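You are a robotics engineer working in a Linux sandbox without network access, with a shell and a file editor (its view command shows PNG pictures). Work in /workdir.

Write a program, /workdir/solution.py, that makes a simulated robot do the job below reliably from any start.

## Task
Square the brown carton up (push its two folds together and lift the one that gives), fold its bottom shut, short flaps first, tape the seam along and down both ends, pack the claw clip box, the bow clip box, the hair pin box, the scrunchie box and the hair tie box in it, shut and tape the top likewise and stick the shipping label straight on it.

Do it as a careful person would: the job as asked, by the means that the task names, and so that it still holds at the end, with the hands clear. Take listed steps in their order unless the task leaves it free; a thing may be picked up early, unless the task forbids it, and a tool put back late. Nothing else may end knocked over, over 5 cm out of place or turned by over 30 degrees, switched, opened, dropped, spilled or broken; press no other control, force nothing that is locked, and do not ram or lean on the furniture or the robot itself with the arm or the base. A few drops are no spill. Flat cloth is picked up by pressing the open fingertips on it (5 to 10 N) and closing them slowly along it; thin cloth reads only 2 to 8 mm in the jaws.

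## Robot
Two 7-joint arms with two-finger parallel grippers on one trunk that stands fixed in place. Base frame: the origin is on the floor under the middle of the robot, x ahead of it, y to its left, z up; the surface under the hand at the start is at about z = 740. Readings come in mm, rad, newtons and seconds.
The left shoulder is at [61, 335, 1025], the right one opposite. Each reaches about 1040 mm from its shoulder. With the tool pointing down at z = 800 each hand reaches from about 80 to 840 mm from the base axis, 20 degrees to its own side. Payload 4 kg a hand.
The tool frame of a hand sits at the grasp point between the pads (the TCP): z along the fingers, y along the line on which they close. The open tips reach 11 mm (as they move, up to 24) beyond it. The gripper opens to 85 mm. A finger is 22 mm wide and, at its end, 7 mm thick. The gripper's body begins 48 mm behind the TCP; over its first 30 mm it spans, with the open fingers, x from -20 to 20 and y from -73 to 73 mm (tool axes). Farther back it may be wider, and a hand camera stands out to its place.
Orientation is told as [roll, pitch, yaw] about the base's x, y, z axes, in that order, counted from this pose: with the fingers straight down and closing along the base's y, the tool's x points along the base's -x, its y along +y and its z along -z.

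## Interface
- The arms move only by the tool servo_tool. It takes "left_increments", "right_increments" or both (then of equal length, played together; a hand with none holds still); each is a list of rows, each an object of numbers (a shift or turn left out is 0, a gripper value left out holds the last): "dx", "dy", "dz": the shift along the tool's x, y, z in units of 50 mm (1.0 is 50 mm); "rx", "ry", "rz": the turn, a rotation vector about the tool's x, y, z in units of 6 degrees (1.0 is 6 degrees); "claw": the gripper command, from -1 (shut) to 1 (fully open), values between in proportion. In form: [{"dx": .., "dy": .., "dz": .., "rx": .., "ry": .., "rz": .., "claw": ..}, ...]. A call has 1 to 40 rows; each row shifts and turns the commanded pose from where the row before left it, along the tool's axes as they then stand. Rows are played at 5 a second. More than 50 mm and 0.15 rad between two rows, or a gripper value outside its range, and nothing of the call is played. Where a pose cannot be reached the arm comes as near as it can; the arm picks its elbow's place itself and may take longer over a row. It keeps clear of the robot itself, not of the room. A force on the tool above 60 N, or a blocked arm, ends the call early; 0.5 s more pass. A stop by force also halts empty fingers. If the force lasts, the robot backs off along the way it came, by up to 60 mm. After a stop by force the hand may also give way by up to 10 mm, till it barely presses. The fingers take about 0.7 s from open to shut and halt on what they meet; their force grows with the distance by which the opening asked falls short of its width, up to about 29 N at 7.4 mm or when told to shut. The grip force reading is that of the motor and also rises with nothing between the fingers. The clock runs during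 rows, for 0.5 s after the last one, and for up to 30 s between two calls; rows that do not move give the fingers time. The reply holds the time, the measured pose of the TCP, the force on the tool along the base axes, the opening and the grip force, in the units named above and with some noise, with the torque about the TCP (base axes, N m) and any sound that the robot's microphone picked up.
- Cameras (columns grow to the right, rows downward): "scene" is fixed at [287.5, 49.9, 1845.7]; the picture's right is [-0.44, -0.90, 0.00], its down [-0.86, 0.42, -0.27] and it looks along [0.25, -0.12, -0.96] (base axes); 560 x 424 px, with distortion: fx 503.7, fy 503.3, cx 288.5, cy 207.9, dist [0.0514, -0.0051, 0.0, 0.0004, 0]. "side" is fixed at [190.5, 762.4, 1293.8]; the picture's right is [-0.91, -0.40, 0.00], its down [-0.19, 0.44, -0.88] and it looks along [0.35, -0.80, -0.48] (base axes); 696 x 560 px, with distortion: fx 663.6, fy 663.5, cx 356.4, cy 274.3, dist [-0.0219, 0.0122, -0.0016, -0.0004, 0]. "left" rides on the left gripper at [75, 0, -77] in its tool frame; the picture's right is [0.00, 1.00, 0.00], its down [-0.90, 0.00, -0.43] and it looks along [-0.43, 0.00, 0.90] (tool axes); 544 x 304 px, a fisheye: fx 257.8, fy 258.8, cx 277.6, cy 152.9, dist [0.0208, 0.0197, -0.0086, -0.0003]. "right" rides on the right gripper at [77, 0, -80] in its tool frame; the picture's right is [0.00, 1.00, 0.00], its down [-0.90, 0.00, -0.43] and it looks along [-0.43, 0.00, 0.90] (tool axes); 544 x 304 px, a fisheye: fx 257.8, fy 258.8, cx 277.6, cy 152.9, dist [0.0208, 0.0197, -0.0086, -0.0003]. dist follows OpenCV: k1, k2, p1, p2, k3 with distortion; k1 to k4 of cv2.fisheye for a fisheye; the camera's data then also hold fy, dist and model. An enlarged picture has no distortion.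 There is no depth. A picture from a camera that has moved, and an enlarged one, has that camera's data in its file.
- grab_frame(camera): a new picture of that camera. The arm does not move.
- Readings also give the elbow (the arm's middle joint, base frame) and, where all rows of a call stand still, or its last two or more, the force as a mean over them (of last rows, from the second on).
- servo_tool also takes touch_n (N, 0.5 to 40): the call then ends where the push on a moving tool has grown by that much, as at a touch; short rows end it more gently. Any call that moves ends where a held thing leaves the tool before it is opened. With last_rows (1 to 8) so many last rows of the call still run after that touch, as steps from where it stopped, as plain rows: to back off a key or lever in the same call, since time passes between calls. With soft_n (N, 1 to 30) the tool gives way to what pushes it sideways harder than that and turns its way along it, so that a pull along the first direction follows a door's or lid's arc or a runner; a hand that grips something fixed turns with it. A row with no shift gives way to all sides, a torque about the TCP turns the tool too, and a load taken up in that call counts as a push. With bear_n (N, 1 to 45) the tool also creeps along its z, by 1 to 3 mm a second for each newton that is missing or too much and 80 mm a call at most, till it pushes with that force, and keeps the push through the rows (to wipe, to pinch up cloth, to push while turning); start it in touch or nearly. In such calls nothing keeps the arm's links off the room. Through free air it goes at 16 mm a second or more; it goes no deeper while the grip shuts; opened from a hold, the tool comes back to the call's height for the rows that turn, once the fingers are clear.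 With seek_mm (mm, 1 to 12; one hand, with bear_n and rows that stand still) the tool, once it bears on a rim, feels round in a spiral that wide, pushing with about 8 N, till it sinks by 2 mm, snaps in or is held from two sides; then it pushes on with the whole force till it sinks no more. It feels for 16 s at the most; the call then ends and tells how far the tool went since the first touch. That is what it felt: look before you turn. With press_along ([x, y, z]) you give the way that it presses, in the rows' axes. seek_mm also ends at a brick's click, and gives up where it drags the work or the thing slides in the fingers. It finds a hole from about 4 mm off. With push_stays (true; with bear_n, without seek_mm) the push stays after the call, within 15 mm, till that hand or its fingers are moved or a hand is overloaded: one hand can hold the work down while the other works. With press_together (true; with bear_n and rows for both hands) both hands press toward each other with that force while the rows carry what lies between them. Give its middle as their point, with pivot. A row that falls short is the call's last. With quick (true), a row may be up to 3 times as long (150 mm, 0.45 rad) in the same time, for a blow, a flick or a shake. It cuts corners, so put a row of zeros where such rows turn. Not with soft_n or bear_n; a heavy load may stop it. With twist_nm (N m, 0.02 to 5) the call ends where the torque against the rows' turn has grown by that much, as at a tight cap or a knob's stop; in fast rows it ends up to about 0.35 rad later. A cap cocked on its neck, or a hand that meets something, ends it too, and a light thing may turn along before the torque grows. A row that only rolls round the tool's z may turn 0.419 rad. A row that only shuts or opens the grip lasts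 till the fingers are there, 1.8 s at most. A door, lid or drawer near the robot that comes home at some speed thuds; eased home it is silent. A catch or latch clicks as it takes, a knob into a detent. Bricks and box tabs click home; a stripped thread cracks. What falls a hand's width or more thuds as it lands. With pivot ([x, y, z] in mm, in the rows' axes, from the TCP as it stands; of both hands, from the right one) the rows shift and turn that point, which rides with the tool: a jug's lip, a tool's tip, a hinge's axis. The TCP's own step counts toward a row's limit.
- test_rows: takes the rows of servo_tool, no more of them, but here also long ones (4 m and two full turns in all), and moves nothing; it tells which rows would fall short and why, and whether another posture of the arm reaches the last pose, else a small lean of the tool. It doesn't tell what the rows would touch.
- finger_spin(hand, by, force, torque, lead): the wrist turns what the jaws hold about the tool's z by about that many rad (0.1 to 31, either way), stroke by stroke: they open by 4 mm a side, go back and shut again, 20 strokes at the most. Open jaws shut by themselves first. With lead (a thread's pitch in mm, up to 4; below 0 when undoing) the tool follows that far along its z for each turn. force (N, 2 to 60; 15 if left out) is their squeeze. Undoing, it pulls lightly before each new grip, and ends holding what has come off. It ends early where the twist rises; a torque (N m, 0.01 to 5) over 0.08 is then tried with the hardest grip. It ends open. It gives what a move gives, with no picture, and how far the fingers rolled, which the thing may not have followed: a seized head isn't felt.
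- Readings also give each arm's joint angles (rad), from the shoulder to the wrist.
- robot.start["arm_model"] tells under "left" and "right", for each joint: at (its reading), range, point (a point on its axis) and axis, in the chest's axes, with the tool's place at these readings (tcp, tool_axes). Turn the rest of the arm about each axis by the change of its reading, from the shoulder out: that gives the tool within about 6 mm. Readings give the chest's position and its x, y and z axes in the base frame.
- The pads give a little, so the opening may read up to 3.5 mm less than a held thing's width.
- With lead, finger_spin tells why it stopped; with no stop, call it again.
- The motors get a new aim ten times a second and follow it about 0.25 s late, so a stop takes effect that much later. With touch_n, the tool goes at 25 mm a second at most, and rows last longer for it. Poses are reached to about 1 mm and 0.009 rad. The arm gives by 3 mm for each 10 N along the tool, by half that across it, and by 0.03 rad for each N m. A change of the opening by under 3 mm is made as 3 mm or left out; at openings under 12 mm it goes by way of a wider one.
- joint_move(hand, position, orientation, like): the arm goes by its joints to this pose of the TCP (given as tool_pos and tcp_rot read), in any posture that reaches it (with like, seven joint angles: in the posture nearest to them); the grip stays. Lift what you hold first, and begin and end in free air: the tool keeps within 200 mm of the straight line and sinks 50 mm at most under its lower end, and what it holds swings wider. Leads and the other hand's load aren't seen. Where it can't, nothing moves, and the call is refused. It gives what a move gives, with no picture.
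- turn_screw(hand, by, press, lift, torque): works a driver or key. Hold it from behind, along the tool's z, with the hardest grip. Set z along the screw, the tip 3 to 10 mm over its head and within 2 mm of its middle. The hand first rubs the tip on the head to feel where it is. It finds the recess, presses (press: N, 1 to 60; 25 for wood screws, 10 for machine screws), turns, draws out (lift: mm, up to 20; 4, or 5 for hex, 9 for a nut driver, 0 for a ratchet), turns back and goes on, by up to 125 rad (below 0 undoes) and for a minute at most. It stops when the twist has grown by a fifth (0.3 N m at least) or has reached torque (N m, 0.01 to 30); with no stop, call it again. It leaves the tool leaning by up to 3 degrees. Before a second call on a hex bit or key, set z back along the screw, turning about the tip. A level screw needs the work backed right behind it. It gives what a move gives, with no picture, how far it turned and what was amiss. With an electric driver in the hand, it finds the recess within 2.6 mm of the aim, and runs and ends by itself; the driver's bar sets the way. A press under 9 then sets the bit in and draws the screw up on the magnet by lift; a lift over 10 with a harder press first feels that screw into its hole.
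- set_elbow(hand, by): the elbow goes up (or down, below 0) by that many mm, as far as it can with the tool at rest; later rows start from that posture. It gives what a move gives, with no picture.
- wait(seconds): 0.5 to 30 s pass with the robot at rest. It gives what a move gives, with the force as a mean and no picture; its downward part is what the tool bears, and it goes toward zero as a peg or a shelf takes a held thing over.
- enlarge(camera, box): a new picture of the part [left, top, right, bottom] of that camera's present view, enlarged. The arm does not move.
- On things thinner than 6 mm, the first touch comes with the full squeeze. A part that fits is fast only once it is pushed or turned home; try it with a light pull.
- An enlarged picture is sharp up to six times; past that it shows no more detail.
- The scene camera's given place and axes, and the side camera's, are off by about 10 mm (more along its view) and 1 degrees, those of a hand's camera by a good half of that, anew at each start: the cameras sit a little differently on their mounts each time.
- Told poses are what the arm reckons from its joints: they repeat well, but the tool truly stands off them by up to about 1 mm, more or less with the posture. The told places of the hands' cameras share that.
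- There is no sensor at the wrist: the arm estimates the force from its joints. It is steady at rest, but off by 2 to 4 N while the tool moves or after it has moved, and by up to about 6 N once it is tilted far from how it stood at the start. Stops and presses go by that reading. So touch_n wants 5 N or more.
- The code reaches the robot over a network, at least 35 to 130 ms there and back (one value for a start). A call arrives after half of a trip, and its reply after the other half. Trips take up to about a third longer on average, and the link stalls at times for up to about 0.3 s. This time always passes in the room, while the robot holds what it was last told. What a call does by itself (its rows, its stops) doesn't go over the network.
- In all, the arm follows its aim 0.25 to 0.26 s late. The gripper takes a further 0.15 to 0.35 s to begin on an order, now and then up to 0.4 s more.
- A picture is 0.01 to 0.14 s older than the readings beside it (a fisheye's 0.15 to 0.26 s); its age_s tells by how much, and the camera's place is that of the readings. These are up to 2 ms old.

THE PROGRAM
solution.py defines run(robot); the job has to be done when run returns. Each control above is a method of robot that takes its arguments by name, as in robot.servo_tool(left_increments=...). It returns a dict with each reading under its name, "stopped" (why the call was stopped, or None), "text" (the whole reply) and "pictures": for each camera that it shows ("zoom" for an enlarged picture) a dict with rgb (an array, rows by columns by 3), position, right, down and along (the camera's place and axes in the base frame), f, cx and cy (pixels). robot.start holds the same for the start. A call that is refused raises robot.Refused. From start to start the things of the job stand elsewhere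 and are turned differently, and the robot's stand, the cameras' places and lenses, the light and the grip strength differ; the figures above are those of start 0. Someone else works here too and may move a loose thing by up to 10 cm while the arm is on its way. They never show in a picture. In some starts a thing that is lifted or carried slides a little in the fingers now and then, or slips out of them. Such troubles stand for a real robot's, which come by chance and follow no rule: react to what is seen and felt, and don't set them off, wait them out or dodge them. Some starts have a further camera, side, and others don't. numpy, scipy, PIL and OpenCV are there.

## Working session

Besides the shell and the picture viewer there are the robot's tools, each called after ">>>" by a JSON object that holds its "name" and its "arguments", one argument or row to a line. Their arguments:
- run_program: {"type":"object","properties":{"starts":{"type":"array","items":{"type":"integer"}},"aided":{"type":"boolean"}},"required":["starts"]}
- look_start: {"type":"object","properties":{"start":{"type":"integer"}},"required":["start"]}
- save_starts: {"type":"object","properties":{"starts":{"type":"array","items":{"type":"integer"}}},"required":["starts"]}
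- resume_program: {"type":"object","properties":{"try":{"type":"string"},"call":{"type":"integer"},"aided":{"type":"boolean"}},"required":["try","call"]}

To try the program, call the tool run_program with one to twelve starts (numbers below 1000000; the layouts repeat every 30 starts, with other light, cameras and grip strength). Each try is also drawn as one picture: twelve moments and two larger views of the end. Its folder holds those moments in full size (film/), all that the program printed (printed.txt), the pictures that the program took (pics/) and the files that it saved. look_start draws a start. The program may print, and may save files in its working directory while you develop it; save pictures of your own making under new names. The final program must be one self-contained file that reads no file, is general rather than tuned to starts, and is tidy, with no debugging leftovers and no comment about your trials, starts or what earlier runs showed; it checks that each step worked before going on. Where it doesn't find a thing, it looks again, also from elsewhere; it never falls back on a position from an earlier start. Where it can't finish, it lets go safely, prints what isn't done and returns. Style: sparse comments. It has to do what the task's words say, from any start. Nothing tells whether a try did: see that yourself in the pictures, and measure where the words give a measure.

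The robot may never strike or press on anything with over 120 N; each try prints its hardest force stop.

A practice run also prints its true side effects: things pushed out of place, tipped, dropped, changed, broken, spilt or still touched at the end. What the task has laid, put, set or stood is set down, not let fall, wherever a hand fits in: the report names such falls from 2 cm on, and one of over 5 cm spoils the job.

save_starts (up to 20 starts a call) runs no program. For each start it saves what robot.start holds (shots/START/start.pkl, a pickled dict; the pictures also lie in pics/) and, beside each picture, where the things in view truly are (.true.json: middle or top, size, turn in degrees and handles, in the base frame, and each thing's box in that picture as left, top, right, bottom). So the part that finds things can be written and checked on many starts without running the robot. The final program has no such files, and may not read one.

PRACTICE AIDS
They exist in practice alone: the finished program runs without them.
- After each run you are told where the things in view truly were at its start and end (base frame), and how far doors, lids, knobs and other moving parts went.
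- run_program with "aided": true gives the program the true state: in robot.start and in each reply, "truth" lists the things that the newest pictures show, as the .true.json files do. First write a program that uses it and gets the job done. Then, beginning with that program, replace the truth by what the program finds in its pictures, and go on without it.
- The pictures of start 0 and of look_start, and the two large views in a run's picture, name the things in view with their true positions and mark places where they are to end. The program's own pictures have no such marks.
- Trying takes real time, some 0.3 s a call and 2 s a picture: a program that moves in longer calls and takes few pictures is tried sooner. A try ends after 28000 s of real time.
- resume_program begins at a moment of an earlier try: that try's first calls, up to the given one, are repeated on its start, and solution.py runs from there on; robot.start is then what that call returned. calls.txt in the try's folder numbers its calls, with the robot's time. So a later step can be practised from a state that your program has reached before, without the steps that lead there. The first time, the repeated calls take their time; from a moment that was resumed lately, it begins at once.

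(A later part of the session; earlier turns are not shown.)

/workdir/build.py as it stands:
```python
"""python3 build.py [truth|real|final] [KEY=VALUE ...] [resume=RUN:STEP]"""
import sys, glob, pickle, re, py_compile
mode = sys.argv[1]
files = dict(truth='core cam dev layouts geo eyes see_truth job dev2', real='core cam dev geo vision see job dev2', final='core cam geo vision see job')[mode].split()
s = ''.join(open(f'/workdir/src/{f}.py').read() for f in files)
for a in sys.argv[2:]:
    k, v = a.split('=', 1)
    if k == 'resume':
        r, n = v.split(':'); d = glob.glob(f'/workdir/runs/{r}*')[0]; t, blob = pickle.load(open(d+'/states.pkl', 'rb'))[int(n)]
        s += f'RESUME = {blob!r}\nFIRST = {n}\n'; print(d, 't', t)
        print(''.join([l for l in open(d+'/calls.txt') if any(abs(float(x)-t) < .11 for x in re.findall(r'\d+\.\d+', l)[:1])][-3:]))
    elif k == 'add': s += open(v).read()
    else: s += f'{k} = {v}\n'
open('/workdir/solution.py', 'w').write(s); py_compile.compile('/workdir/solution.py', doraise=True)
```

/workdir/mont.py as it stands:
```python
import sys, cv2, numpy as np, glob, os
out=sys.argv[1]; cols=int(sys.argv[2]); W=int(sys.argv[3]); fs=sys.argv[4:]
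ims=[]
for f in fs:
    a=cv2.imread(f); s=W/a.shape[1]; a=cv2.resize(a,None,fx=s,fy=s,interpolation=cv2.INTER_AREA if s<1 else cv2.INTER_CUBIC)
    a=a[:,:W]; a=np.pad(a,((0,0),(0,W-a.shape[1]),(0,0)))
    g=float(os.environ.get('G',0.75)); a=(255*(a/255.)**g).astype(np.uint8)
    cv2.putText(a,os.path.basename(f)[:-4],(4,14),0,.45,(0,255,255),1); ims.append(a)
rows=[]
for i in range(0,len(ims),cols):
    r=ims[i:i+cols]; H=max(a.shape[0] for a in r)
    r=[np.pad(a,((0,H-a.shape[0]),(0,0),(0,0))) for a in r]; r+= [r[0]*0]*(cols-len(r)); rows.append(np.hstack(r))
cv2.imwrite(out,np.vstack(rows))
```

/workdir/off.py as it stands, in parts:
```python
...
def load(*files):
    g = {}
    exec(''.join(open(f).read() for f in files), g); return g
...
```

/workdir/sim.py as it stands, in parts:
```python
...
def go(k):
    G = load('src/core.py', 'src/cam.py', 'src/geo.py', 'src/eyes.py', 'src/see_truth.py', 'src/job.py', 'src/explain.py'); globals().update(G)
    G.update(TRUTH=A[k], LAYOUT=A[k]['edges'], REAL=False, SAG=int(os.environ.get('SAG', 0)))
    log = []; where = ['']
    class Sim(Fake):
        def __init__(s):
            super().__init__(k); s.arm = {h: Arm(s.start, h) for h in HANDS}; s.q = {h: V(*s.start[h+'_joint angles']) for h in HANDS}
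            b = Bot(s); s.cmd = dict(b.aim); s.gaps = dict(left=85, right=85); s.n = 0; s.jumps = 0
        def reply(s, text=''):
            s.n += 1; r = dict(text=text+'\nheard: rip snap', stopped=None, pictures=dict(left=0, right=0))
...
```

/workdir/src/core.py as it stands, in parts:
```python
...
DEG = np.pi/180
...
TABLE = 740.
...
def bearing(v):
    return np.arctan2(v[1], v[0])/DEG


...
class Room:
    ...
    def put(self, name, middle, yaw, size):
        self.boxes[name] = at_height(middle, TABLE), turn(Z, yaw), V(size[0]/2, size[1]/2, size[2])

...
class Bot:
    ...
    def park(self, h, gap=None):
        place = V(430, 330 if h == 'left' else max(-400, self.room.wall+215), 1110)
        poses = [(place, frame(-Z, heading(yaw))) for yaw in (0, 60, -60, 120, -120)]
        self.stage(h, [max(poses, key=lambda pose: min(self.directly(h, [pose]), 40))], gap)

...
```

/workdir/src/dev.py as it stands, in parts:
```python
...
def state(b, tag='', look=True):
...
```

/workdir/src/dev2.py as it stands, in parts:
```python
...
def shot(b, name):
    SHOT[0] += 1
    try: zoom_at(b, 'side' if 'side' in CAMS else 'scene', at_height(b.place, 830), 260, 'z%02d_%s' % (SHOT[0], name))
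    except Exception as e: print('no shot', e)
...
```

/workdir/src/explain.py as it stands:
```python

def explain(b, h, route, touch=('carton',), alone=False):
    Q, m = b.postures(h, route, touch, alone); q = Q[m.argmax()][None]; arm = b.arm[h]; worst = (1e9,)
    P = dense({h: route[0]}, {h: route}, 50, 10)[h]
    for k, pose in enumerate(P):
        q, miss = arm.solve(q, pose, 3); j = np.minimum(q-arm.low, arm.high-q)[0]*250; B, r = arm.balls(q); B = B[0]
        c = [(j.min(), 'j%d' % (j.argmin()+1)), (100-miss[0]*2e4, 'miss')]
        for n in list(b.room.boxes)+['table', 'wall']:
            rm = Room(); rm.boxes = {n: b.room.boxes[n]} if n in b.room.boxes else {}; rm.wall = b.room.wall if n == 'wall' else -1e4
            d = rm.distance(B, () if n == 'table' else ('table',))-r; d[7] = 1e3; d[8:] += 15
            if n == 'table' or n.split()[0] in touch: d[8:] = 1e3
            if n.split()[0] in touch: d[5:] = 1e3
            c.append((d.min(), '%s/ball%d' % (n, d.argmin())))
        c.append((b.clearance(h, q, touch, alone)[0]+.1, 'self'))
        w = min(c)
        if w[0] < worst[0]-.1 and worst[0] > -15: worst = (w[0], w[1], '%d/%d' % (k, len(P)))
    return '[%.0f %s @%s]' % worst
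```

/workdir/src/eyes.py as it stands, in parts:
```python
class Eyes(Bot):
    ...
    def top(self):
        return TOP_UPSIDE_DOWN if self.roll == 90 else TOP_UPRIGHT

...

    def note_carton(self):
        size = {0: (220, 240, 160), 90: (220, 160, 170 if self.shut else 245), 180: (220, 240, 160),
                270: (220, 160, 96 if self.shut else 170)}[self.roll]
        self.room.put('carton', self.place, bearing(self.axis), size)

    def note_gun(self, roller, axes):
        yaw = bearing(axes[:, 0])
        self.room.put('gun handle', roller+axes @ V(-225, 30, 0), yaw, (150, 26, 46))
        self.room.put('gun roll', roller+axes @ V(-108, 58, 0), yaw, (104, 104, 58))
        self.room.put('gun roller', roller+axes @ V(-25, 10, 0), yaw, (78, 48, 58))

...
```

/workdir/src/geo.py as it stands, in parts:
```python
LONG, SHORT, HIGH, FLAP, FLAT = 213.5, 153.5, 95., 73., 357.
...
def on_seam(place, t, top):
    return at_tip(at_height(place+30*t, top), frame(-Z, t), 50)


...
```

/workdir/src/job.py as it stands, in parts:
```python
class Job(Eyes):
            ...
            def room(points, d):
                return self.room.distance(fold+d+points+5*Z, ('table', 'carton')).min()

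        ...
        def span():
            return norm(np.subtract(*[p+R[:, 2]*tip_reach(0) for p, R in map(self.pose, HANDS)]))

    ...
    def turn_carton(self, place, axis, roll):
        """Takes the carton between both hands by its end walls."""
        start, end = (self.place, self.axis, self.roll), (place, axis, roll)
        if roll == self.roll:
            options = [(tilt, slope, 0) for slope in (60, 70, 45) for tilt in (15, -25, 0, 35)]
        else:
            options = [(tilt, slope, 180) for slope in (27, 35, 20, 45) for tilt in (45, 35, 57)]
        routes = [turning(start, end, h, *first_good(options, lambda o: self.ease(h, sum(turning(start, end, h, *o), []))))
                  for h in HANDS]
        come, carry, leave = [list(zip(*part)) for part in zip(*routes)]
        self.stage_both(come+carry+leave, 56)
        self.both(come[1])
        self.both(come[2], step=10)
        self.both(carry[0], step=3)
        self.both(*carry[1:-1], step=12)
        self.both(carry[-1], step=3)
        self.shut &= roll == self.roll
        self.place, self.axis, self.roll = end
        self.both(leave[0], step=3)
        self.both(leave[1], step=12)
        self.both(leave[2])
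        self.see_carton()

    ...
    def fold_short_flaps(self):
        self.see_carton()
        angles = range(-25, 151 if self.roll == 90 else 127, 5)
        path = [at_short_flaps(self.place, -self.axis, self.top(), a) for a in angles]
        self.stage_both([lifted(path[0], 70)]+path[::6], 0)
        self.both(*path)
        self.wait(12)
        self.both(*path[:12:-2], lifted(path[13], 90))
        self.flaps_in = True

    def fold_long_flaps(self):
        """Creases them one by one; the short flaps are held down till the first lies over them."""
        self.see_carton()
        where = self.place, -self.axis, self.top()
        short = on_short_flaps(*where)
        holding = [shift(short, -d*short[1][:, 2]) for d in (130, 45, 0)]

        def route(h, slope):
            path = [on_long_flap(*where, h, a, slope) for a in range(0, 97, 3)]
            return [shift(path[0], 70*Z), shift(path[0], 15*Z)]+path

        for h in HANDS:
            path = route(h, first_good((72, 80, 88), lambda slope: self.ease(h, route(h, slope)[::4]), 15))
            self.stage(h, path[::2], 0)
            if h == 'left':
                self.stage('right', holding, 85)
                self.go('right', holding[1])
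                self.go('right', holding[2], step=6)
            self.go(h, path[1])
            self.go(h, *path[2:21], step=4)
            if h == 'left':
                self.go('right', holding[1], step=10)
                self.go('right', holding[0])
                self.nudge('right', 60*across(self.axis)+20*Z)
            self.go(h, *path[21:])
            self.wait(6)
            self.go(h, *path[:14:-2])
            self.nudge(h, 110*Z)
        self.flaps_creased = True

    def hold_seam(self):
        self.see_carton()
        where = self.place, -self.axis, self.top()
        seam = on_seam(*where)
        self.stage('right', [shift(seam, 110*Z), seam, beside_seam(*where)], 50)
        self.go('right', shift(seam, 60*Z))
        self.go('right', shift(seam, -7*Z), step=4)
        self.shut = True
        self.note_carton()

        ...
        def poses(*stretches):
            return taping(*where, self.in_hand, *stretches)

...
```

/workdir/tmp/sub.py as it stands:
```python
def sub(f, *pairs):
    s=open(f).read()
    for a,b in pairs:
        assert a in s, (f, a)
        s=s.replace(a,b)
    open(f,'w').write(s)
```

>>> {"name": "resume_program", "arguments": {
  "try": "047_start0",
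  "call": 101,
  "aided": true
}}

```text
start 0: the program ran to its end; ended at 379 s after 93 calls; force stops 0; side effects: none; picture: runs/048_start0/film.png
truly, at the start (base frame, mm): brown carton middle [535.0, -16.0, 742.0], turned -103.0 degrees; claw clip box middle [573.0, -518.0, 761.0], turned 158.0 degrees; brown carton inside top [496.0, -7.0, 818.0], turned -103.0 degrees; bow clip box middle [484.0, -477.0, 757.0], turned 153.0 degrees; hair pin box middle [604.0, -458.0, 754.0], turned 154.0 degrees; scrunchie box middle [520.0, -380.0, 761.0], turned 160.0 degrees; hair tie box middle [628.0, -398.0, 758.0], turned 157.0 degrees; shipping label middle [596.0, 381.0, 815.0], turned -107.0 degrees; white order tray middle [556.0, -439.0, 747.0], turned 156.0 degrees; brown carton left wall middle [542.0, 14.0, 748.0], turned to 2.0 degrees (shut 90.0, open 0.0); brown carton left bottom flap middle [464.0, 32.0, 748.0], turned to 0.0 degrees (shut 90.0, open 0.0); blue tape gun middle [596.0, 210.0, 769.0], turned -3.0 degrees; brown carton left top flap middle [619.0, -5.0, 748.0], turned to 0.0 degrees (shut 90.0, open 0.0); brown carton front bottom flap middle [453.0, 4.0, 742.0], turned to 0.0 degrees (shut 90.0, open 0.0); brown carton front top flap middle [616.0, -35.0, 742.0], turned to 0.0 degrees (shut 90.0, open 0.0); brown carton right top flap middle [572.0, -209.0, 744.0], turned to -0.0 degrees (shut 90.0, open 0.0)
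truly, at the end (base frame, mm): brown carton middle [476.0, -9.0, 861.0], turned -140.0 degrees; claw clip box middle [573.0, -518.0, 761.0], turned 158.0 degrees; brown carton inside top [526.0, -68.0, 901.0], turned -140.0 degrees; bow clip box middle [484.0, -477.0, 757.0], turned 153.0 degrees; hair pin box middle [604.0, -458.0, 754.0], turned 154.0 degrees; scrunchie box middle [520.0, -380.0, 761.0], turned 160.0 degrees; hair tie box middle [628.0, -398.0, 758.0], turned 157.0 degrees; shipping label middle [596.0, 381.0, 815.0], turned -107.0 degrees; brown carton right bottom flap middle [472.0, -113.0, 905.0], turned to 87.7 degrees (shut 90.0, open 0.0); brown carton right wall middle [443.0, -137.0, 861.0], turned to 89.2 degrees (shut 90.0, open 0.0); brown carton back bottom flap middle [554.0, -105.0, 931.0], turned to 52.1 degrees (shut 90.0, open 0.0); white order tray middle [556.0, -439.0, 747.0], turned 156.0 degrees; brown carton back wall middle [574.0, -128.0, 861.0], turned to 90.8 degrees (shut 90.0, open 0.0); label feeder middle [629.0, 371.0, 793.0], turned -107.0 degrees; blue tape gun middle [596.0, 210.0, 769.0], turned -3.0 degrees; brown carton front bottom flap middle [495.0, -31.0, 931.0], turned to 50.4 degrees (shut 90.0, open 0.0)
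truly, parts that move: brown carton left wall turns from 90 (shut) to 0 (open) degrees: 2 at the start, 2 to 132.7 on the way, 89.2 at the end; brown carton left bottom flap turns from 90 (shut) to 0 (open) degrees: 0 at the start, 0 to 123.9 on the way, 87.6 at the end; brown carton left top flap turns from 90 (shut) to 0 (open) degrees: 0 at the start, 0 to 0 on the way, -0 at the end; brown carton front bottom flap turns from 90 (shut) to 0 (open) degrees: 0 at the start, 0 to 90.3 on the way, 50.4 at the end; brown carton front top flap turns from 90 (shut) to 0 (open) degrees: 0 at the start, 0 to 2.2 on the way, 2.2 at the end; brown carton right top flap turns from 90 (shut) to 0 (open) degrees: -0 at the start, -0 to -0 on the way, -0 at the end; brown carton right bottom flap turns from 90 (shut) to 0 (open) degrees: -0 at the start, -0 to 120.6 on the way, 87.7 at the end; brown carton back bottom flap turns from 90 (shut) to 0 (open) degrees: 0 at the start, 0 to 90.3 on the way, 52.1 at the end
#3 fold the short bottom flaps t=207
    carton off [-1.  0.  0.] 0.0
fold_short_flaps t=252 l[0,-1,-2] r[3,0,-2] bw=90 lbf=74 lw=90 rbf=72 rw=90 | c[447,-62,861] y-90 t90
#4 turn it for taping t=252
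    carton off [0. 0. 0.] 0.0
turn_carton t=278 l[0,-1,-1] r[1,0,-3] bw=90 lbf=74 lw=90 rbf=72 rw=90 | c[475,-1,861] y-140 t90
#5 fold the long bottom flaps t=278
    carton off [0. 0. 0.] 0.0
  left 19 t=304 l[1,0,7] r[0,-1,-2] btf=3 bw=91 fbf=50 lbf=92 lw=89 rbf=92 rw=89 | c[478,-3,861] y-140 t90
  left 14 t=314 l[-1,-1,14] r[0,2,-2] bw=93 fbf=90 ftf=2 lbf=90 lw=87 rbf=90 | c[478,-5,861] y-140 t90
  right 19 t=334 l[3,0,0] r[2,0,4] bbf=53 bw=90 fbf=50 lbf=87 lw=90 rbf=88 rw=90 | c[476,-9,861] y-140 t90
  right 14 t=337 l[4,-1,0] r[0,-3,16] bbf=90 btf=2 bw=91 fbf=50 lbf=90 rbf=90 rw=89 | c[477,-9,861] y-140 t90
fold_long_flaps t=348 l[4,0,0] r[2,1,-3] bbf=52 bw=91 fbf=50 lbf=88 lw=89 rbf=88 rw=89 | c[476,-9,861] y-140 t90
#6 tape the bottom t=348
    carton off [ 1. -8.  0.] 0.0
hold_seam t=356 l[3,1,0] r[2,-1,-2] bbf=52 bw=91 fbf=50 lbf=88 lw=89 rbf=88 rw=89 | c[476,-9,861] y-140 t90
tape_seam: the right arm has no clear way
    carton off [0. 0. 0.] 0.0
hold_seam t=366 l[2,-2,1] r[1,0,0] bbf=52 bw=91 fbf=50 lbf=88 lw=89 rbf=88 rw=89 | c[476,-9,861] y-140 t90
tape_seam: the right arm has no clear way
    carton off [0. 0. 0.] 0.0
hold_seam t=374 l[2,0,0] r[3,0,-2] bbf=52 bw=91 fbf=50 lbf=88 lw=89 rbf=88 rw=89 | c[476,-9,861] y-140 t90
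tape_seam: the right arm has no clear way
Not done: tape the bottom, stand it upright, pack the claw clip box, pack the bow clip box, pack the hair pin box, pack the scrunchie box, pack the hair tie box, fold the short top flaps, turn it for taping, fold the long top flaps, tape the top, stick the label on, clear the hands
```

```bash
cd /workdir && cat > tmp/e.py <<'E'
from sub import sub
s=open('src/eyes.py').read()
a=s.index("    def note_carton(self):"); b=s.index("    def note_gun(")
s=s[:a]+'''    def note_carton(self):
        size = (220, 160, self.top()-TABLE+FLAP*np.cos(self.long_flaps*DEG)) if self.roll % 180 else (220, 240, 160)
        self.room.put('carton', self.place, bearing(self.axis), size)

    long_flaps = short_flaps = 0

'''+s[b:]
open('src/eyes.py','w').write(s)
sub('src/job.py',("        self.flaps_creased = True\n","        self.long_flaps, self.short_flaps = 51, 88\n"),
("        self.shut = True\n","        self.long_flaps = 90\n"),("        self.flaps_in = True\n","        self.short_flaps = 75\n"),
("        self.shut &= roll == self.roll\n","        if roll != self.roll:\n            self.long_flaps = self.short_flaps = 0\n"),
("        seam = on_seam(*where)\n","        seam = on_seam(*where)\n        self.park('left')\n"))
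sub('sim.py',("    G = load(","    open('/tmp/job%d.py' % k, 'w').write(open('src/job.py').read().replace('span() < flat-4', 'True'))\n    G = load("),("'src/job.py', 'src/explain.py'","'/tmp/job%d.py' % k, 'src/explain.py'"))
E
PYTHONPATH=tmp python3 tmp/e.py; python3 sim.py 0 11; python3 build.py truth resume=048:6
```

```text
 0 ok calls 464 jumps 23 spot [530. -45.] 40 push_folds0:l:7:[8 gun roll/ball10 @3/45]
11 ok calls 490 jumps 36 spot [545. -25.] 40 push_folds0:l:6:[7 gun roll/ball10 @4/45]
/workdir/runs/048_start0 t 348.3
166 348.3 s servo_tool
167 348.3 s grab_frame
168 348.4 s enlarge
```

>>> {"name": "resume_program", "arguments": {
  "try": "048_start0",
  "call": 168,
  "aided": true
}}

```text
start 0: the program ran to its end; ended at 1067 s after 357 calls; force stops 0; side effects: none; picture: runs/049_start0/film.png
truly, at the start (base frame, mm): brown carton middle [535.0, -16.0, 742.0], turned -103.0 degrees; claw clip box middle [573.0, -518.0, 761.0], turned 158.0 degrees; brown carton inside top [496.0, -7.0, 818.0], turned -103.0 degrees; bow clip box middle [484.0, -477.0, 757.0], turned 153.0 degrees; hair pin box middle [604.0, -458.0, 754.0], turned 154.0 degrees; scrunchie box middle [520.0, -380.0, 761.0], turned 160.0 degrees; hair tie box middle [628.0, -398.0, 758.0], turned 157.0 degrees; shipping label middle [596.0, 381.0, 815.0], turned -107.0 degrees; white order tray middle [556.0, -439.0, 747.0], turned 156.0 degrees; brown carton left wall middle [542.0, 14.0, 748.0], turned to 2.0 degrees (shut 90.0, open 0.0); brown carton left bottom flap middle [464.0, 32.0, 748.0], turned to 0.0 degrees (shut 90.0, open 0.0); blue tape gun middle [596.0, 210.0, 769.0], turned -3.0 degrees; brown carton left top flap middle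 [619.0, -5.0, 748.0], turned to 0.0 degrees (shut 90.0, open 0.0); brown carton front bottom flap middle [453.0, 4.0, 742.0], turned to 0.0 degrees (shut 90.0, open 0.0); brown carton front top flap middle [616.0, -35.0, 742.0], turned to 0.0 degrees (shut 90.0, open 0.0); brown carton right top flap middle [572.0, -209.0, 744.0], turned to -0.0 degrees (shut 90.0, open 0.0)
truly, at the end (base frame, mm): brown carton middle [567.0, -183.0, 787.0], turned -170.0 degrees; claw clip box middle [589.0, -124.0, 764.0], turned 101.0 degrees; hair pin box middle [539.0, -136.0, 763.0], turned 101.0 degrees; scrunchie box middle [549.0, -63.0, 777.0], turned -84.0 degrees; hair tie box middle [567.0, -131.0, 794.0], turned 101.0 degrees; shipping label middle [596.0, 381.0, 815.0], turned -107.0 degrees; brown carton front top flap middle [567.0, -184.0, 871.0], turned to -0.9 degrees (shut 90.0, open 0.0); white order tray middle [559.0, -435.0, 747.0], turned 156.0 degrees; brown carton right top flap middle [484.0, -119.0, 832.0], turned to 86.3 degrees (shut 90.0, open 0.0); label feeder middle [629.0, 371.0, 793.0], turned -107.0 degrees; blue tape gun middle [595.0, 206.0, 769.0], turned -3.0 degrees; brown carton right wall middle [446.0, -127.0, 788.0], turned to 88.5 degrees (shut 90.0, open 0.0); brown carton back top flap middle [539.0, -48.0, 868.0], turned to 24.4 degrees (shut 90.0, open 0.0); brown carton left top flap middle [620.0, -96.0, 836.0], turned to 80.3 degrees (shut 90.0, open 0.0)
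truly, parts that move: brown carton left wall turns from 90 (shut) to 0 (open) degrees: 2 at the start, 2 to 90.4 on the way, 88.5 at the end; brown carton left bottom flap turns from 90 (shut) to 0 (open) degrees: 0 at the start, 0 to 121.8 on the way, 89.7 at the end; brown carton left top flap turns from 90 (shut) to 0 (open) degrees: 0 at the start, 0 to 120.9 on the way, 80.3 at the end; brown carton front bottom flap turns from 90 (shut) to 0 (open) degrees: 0 at the start, 0 to 90.3 on the way, 89.9 at the end; brown carton front top flap turns from 90 (shut) to 0 (open) degrees: 0 at the start, -6.3 to 4.2 on the way, -0.9 at the end; brown carton right top flap turns from 90 (shut) to 0 (open) degrees: -0 at the start, -1.5 to 121.2 on the way, 86.3 at the end; brown carton back bottom flap turns from 90 (shut) to 0 (open) degrees: 0 at the start, 0 to 90.3 on the way, 89.9 at the end; brown carton right bottom flap turns from 90 (shut) to 0 (open) degrees: -0 at the start, -0 to 122.7 on the way, 89.7 at the end
 rw=89 | c[607,-45,787] y-90 t90
#9 pack the bow clip box t=675
pack t=710 l[1,0,1] r[0,-1,-4] btf=-2 bw=91 fbf=90 ftf=-1 lw=89 rtf=-1 rw=89 | c[609,-63,787] y-91 t90
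#10 pack the hair pin box t=710
    STOP stopped in row 5 (right hand): the force on the tool changed by as much as was a t=734 [0.8, -1.7, -0.3] [-0.2, -0.9, -1.6]
pack t=740 l[1,-2,0] r[0,-2,-2] btf=-2 bw=91 fbf=90 ftf=-1 lw=89 rtf=-1 rw=89 | c[609,-63,787] y-91 t90
#11 pack the scrunchie box t=740
    STOP stopped in row 4 (right hand): the force on the tool changed by as much as was a t=771 [0.7, 0.2, -0.4] [0.9, -1.9, -1.2]
pack t=776 l[0,1,0] r[0,1,-3] bbf=90 bw=91 ftf=-1 lw=89 rtf=-1 rw=89 | c[609,-63,787] y-91 t90
#12 pack the hair tie box t=776
    STOP stopped in row 9 (right hand): the force on the tool changed by as much as was a t=800 [2.9, 1.0, 0.4] [1.7, -0.5, -0.1]
pack t=805 l[2,0,1] r[2,0,-1] bw=91 fbf=90 ftf=-1 lw=89 rtf=-1 rw=89 | c[609,-63,787] y-91 t90
#13 fold the short top flaps t=805
    carton off [ 5. -4.  0.] -1.0
fold_short_flaps t=852 l[0,0,0] r[0,-1,-2] bw=91 ftf=-1 lbf=90 ltf=72 lw=89 rbf=90 rtf=73 rw=89 | c[610,-63,787] y-91 t90
#14 turn it for taping t=852
    carton off [2. 2. 0.] -1.0
turn_carton t=878 l[2,-2,0] r[2,1,-2] bbf=90 bw=91 ftf=-1 ltf=72 lw=89 rbf=90 rtf=73 rw=89 | c[576,-118,787] y-141 t90
#15 fold the long top flaps t=878
    carton off [0. 0. 0.] 0.0
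fold_long_flaps t=941 l[1,-1,1] r[1,-1,-2] btf=24 bw=91 fbf=90 ltf=80 lw=89 rbf=90 rtf=86 rw=89 | c[567,-183,787] y-170 t90
#16 tape the top t=941
    carton off [0. 0. 0.] -29.0
hold_seam t=960 l[2,0,0] r[-1,-1,5] bbf=90 btf=24 bw=91 ltf=80 lw=89 rbf=90 rtf=86 rw=89 | c[567,-183,788] y-170 t90
take_gun t=972 l[-4,-1,-1] r[0,-3,4] bbf=90 btf=25 bw=91 ltf=81 lw=89 rtf=86 rw=89 | c[567,-183,788] y-170 t90
tape_seam: the left arm has no clear way
    carton off [0. 0. 0.] 0.0
hold_seam t=1002 l[2,-2,-2] r[-1,-2,9] bbf=90 btf=26 bw=91 ltf=81 lw=89 rbf=90 rtf=86 rw=89 | c[567,-183,788] y-170 t90
take_gun t=1013 l[-1,-2,-2] r[0,-3,9] bbf=90 btf=28 bw=91 ltf=82 lw=89 rtf=87 rw=89 | c[567,-182,789] y-170 t91
tape_seam: the left arm has no clear way
    carton off [0. 0. 0.] 0.0
hold_seam t=1044 l[0,0,1] r[-3,-4,17] bbf=90 btf=26 bw=91 ltf=81 lw=88 rbf=90 rtf=86 rw=88 | c[567,-183,788] y-170 t90
take_gun t=1054 l[0,-2,-1] r[-1,-4,16] bbf=90 btf=28 bw=92 ltf=82 lw=88 rtf=87 rw=88 | c[567,-182,790] y-170 t91
tape_seam: the left arm has no clear way
Not done: tape the top, stick the label on, clear the hands
```

```bash
cd /workdir && head -18 runs/049_start0/printed.txt | cut -c1-170; python3 mont.py tmp/m.png 4 420 $(ls runs/049_start0/z*.png | sed -n '3p;4p;6,15p')
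```

```text
#6 tape the bottom t=348
    carton off [ 6. -5.  0.] -2.0
hold_seam t=363 l[1,-1,0] r[0,0,7] bbf=90 bw=91 fbf=90 lbf=90 lw=89 rbf=90 rw=89 | c[484,-4,861] y-142 t90
take_gun t=389 l[4,-3,-3] r[0,0,8] bbf=90 bw=91 fbf=90 lbf=90 lw=89 rbf=90 rw=89 | c[484,-4,861] y-142 t90
    grip slant 20 -> 20.7 [-180.6   30.     3.2] 22.1 28.6
run_tape t=462 l[0,0,-5] r[2,-3,-1] bbf=90 bw=91 fbf=90 lbf=90 lw=89 rbf=90 rw=89 | c[482,-5,861] y-141 t90
put_gun_back t=482 l[0,-1,0] r[1,-1,-3] bbf=90 bw=91 fbf=90 lbf=90 lw=89 rbf=90 rw=89 | c[482,-5,861] y-141 t90
    carton off [-1.  0.  0.] 1.0
#7 stand it upright t=508
    carton off [-1.  0.  0.] 1.0
turn_carton t=543 l[1,-1,0] r[2,-2,-2] bbf=90 bw=91 fbf=90 lbf=90 lw=89 rbf=90 rw=89 | c[447,-60,861] y-89 t90
    carton off [0. 0. 0.] 1.0
turn_carton t=590 l[-1,-1,0] r[1,0,-2] bbf=90 fbf=90 lbf=90 lw=89 rbf=90 rw=89 | c[524,-59,895] y-89 t180
    carton off [2. 2. 0.] 0.0
turn_carton t=635 l[-2,1,0] r[1,0,-4] btf=1 bw=91 lbf=90 lw=89 rtf=2 rw=89 | c[604,-58,787] y-90 t90
#8 pack the claw clip box t=635
    STOP stopped in row 4 (right hand): the force on the tool changed by as much as was a t=662 [2.4, -2.0, -0.5] [1.3, 1.0, -1.0]
pack t=675 l[3,0,1] r[1,-1,-3] bw=91 fbf=90 ftf=-2 lw=89 rtf=1 rw=89 | c[607,-45,787] y-90 t90
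```

View /workdir/tmp/m.png

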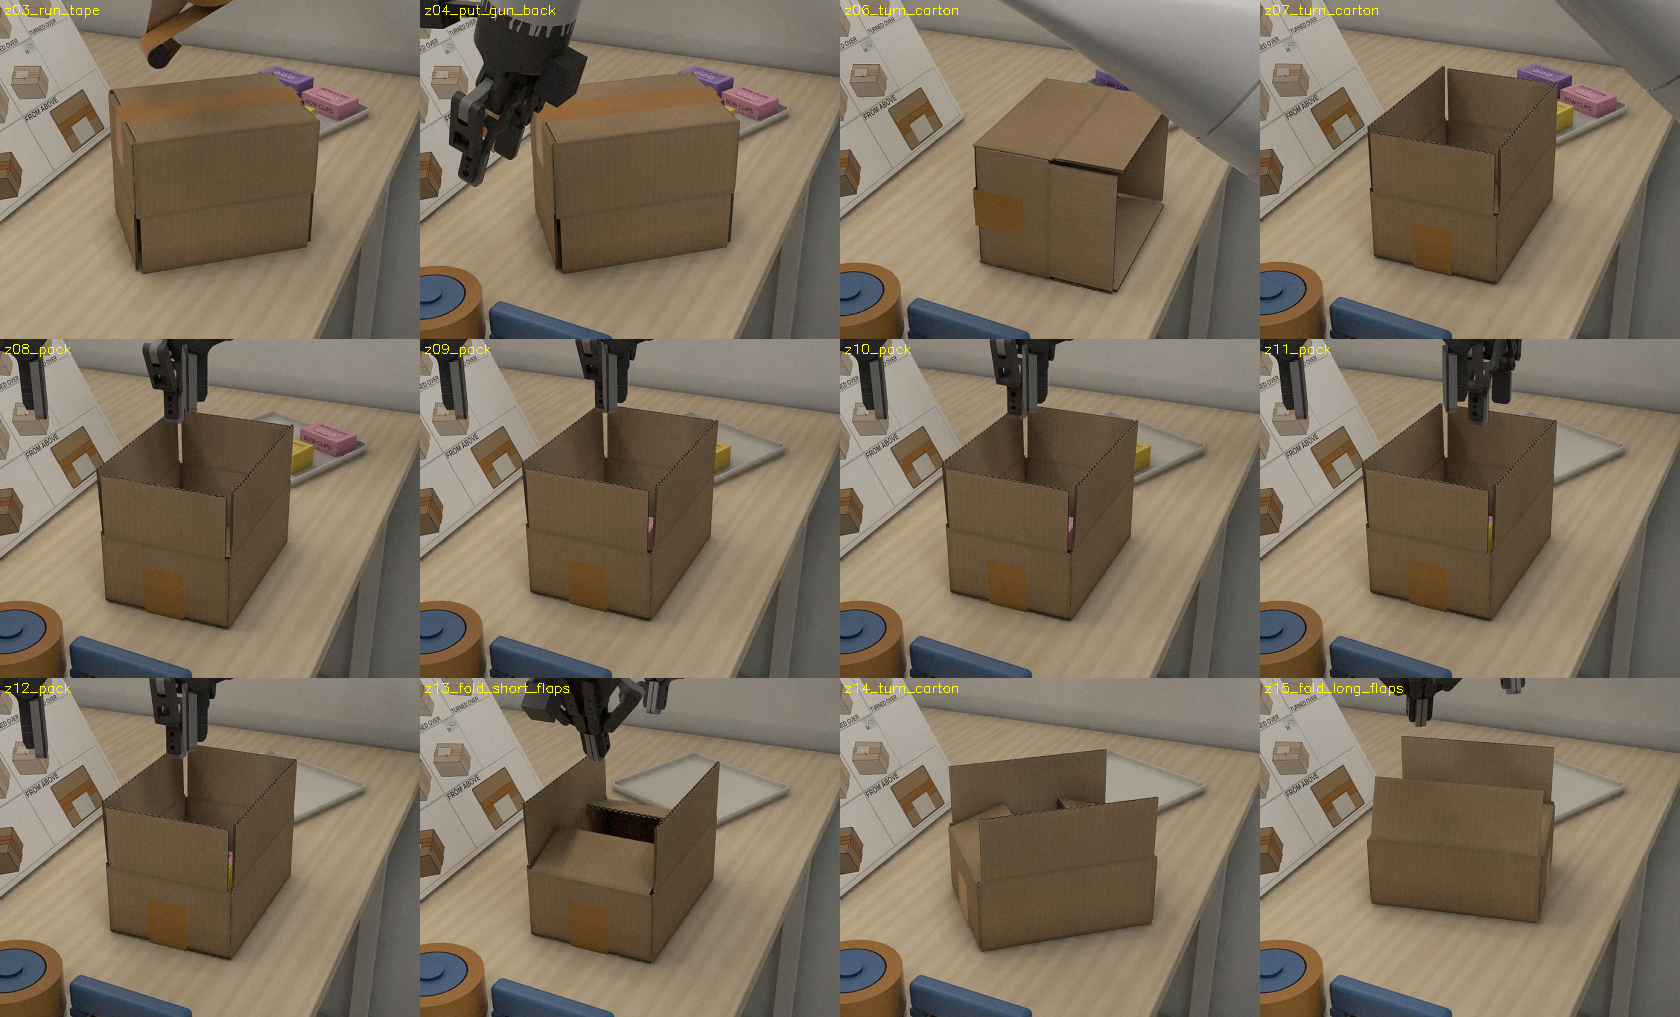

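```bash
cd /workdir && cat > exp/e28.py <<'E'

_go = Job.go
def go(self, h, *poses, **k):
    if sys._getframe(1).f_code.co_name == 'fold_long_flaps':
        if len(poses) == 19:
            _go(self, h, poses[0], **k); state(self, '  %s 0' % h)
            for i in range(1, 19, 3):
                _go(self, h, *poses[i:i+3], **k); state(self, '  %s %d' % (h, 3*i+6))
                if i in (1, 7, 13): shot(self, 'long')
            return
    return _go(self, h, *poses, **k)
Job.go = go
LAST = 16
E
python3 build.py truth add=exp/e28.py resume=049:15
```

```text
/workdir/runs/049_start0 t 877.5
425 877.5 s wait
426 877.6 s grab_frame
427 877.6 s grab_frame
```

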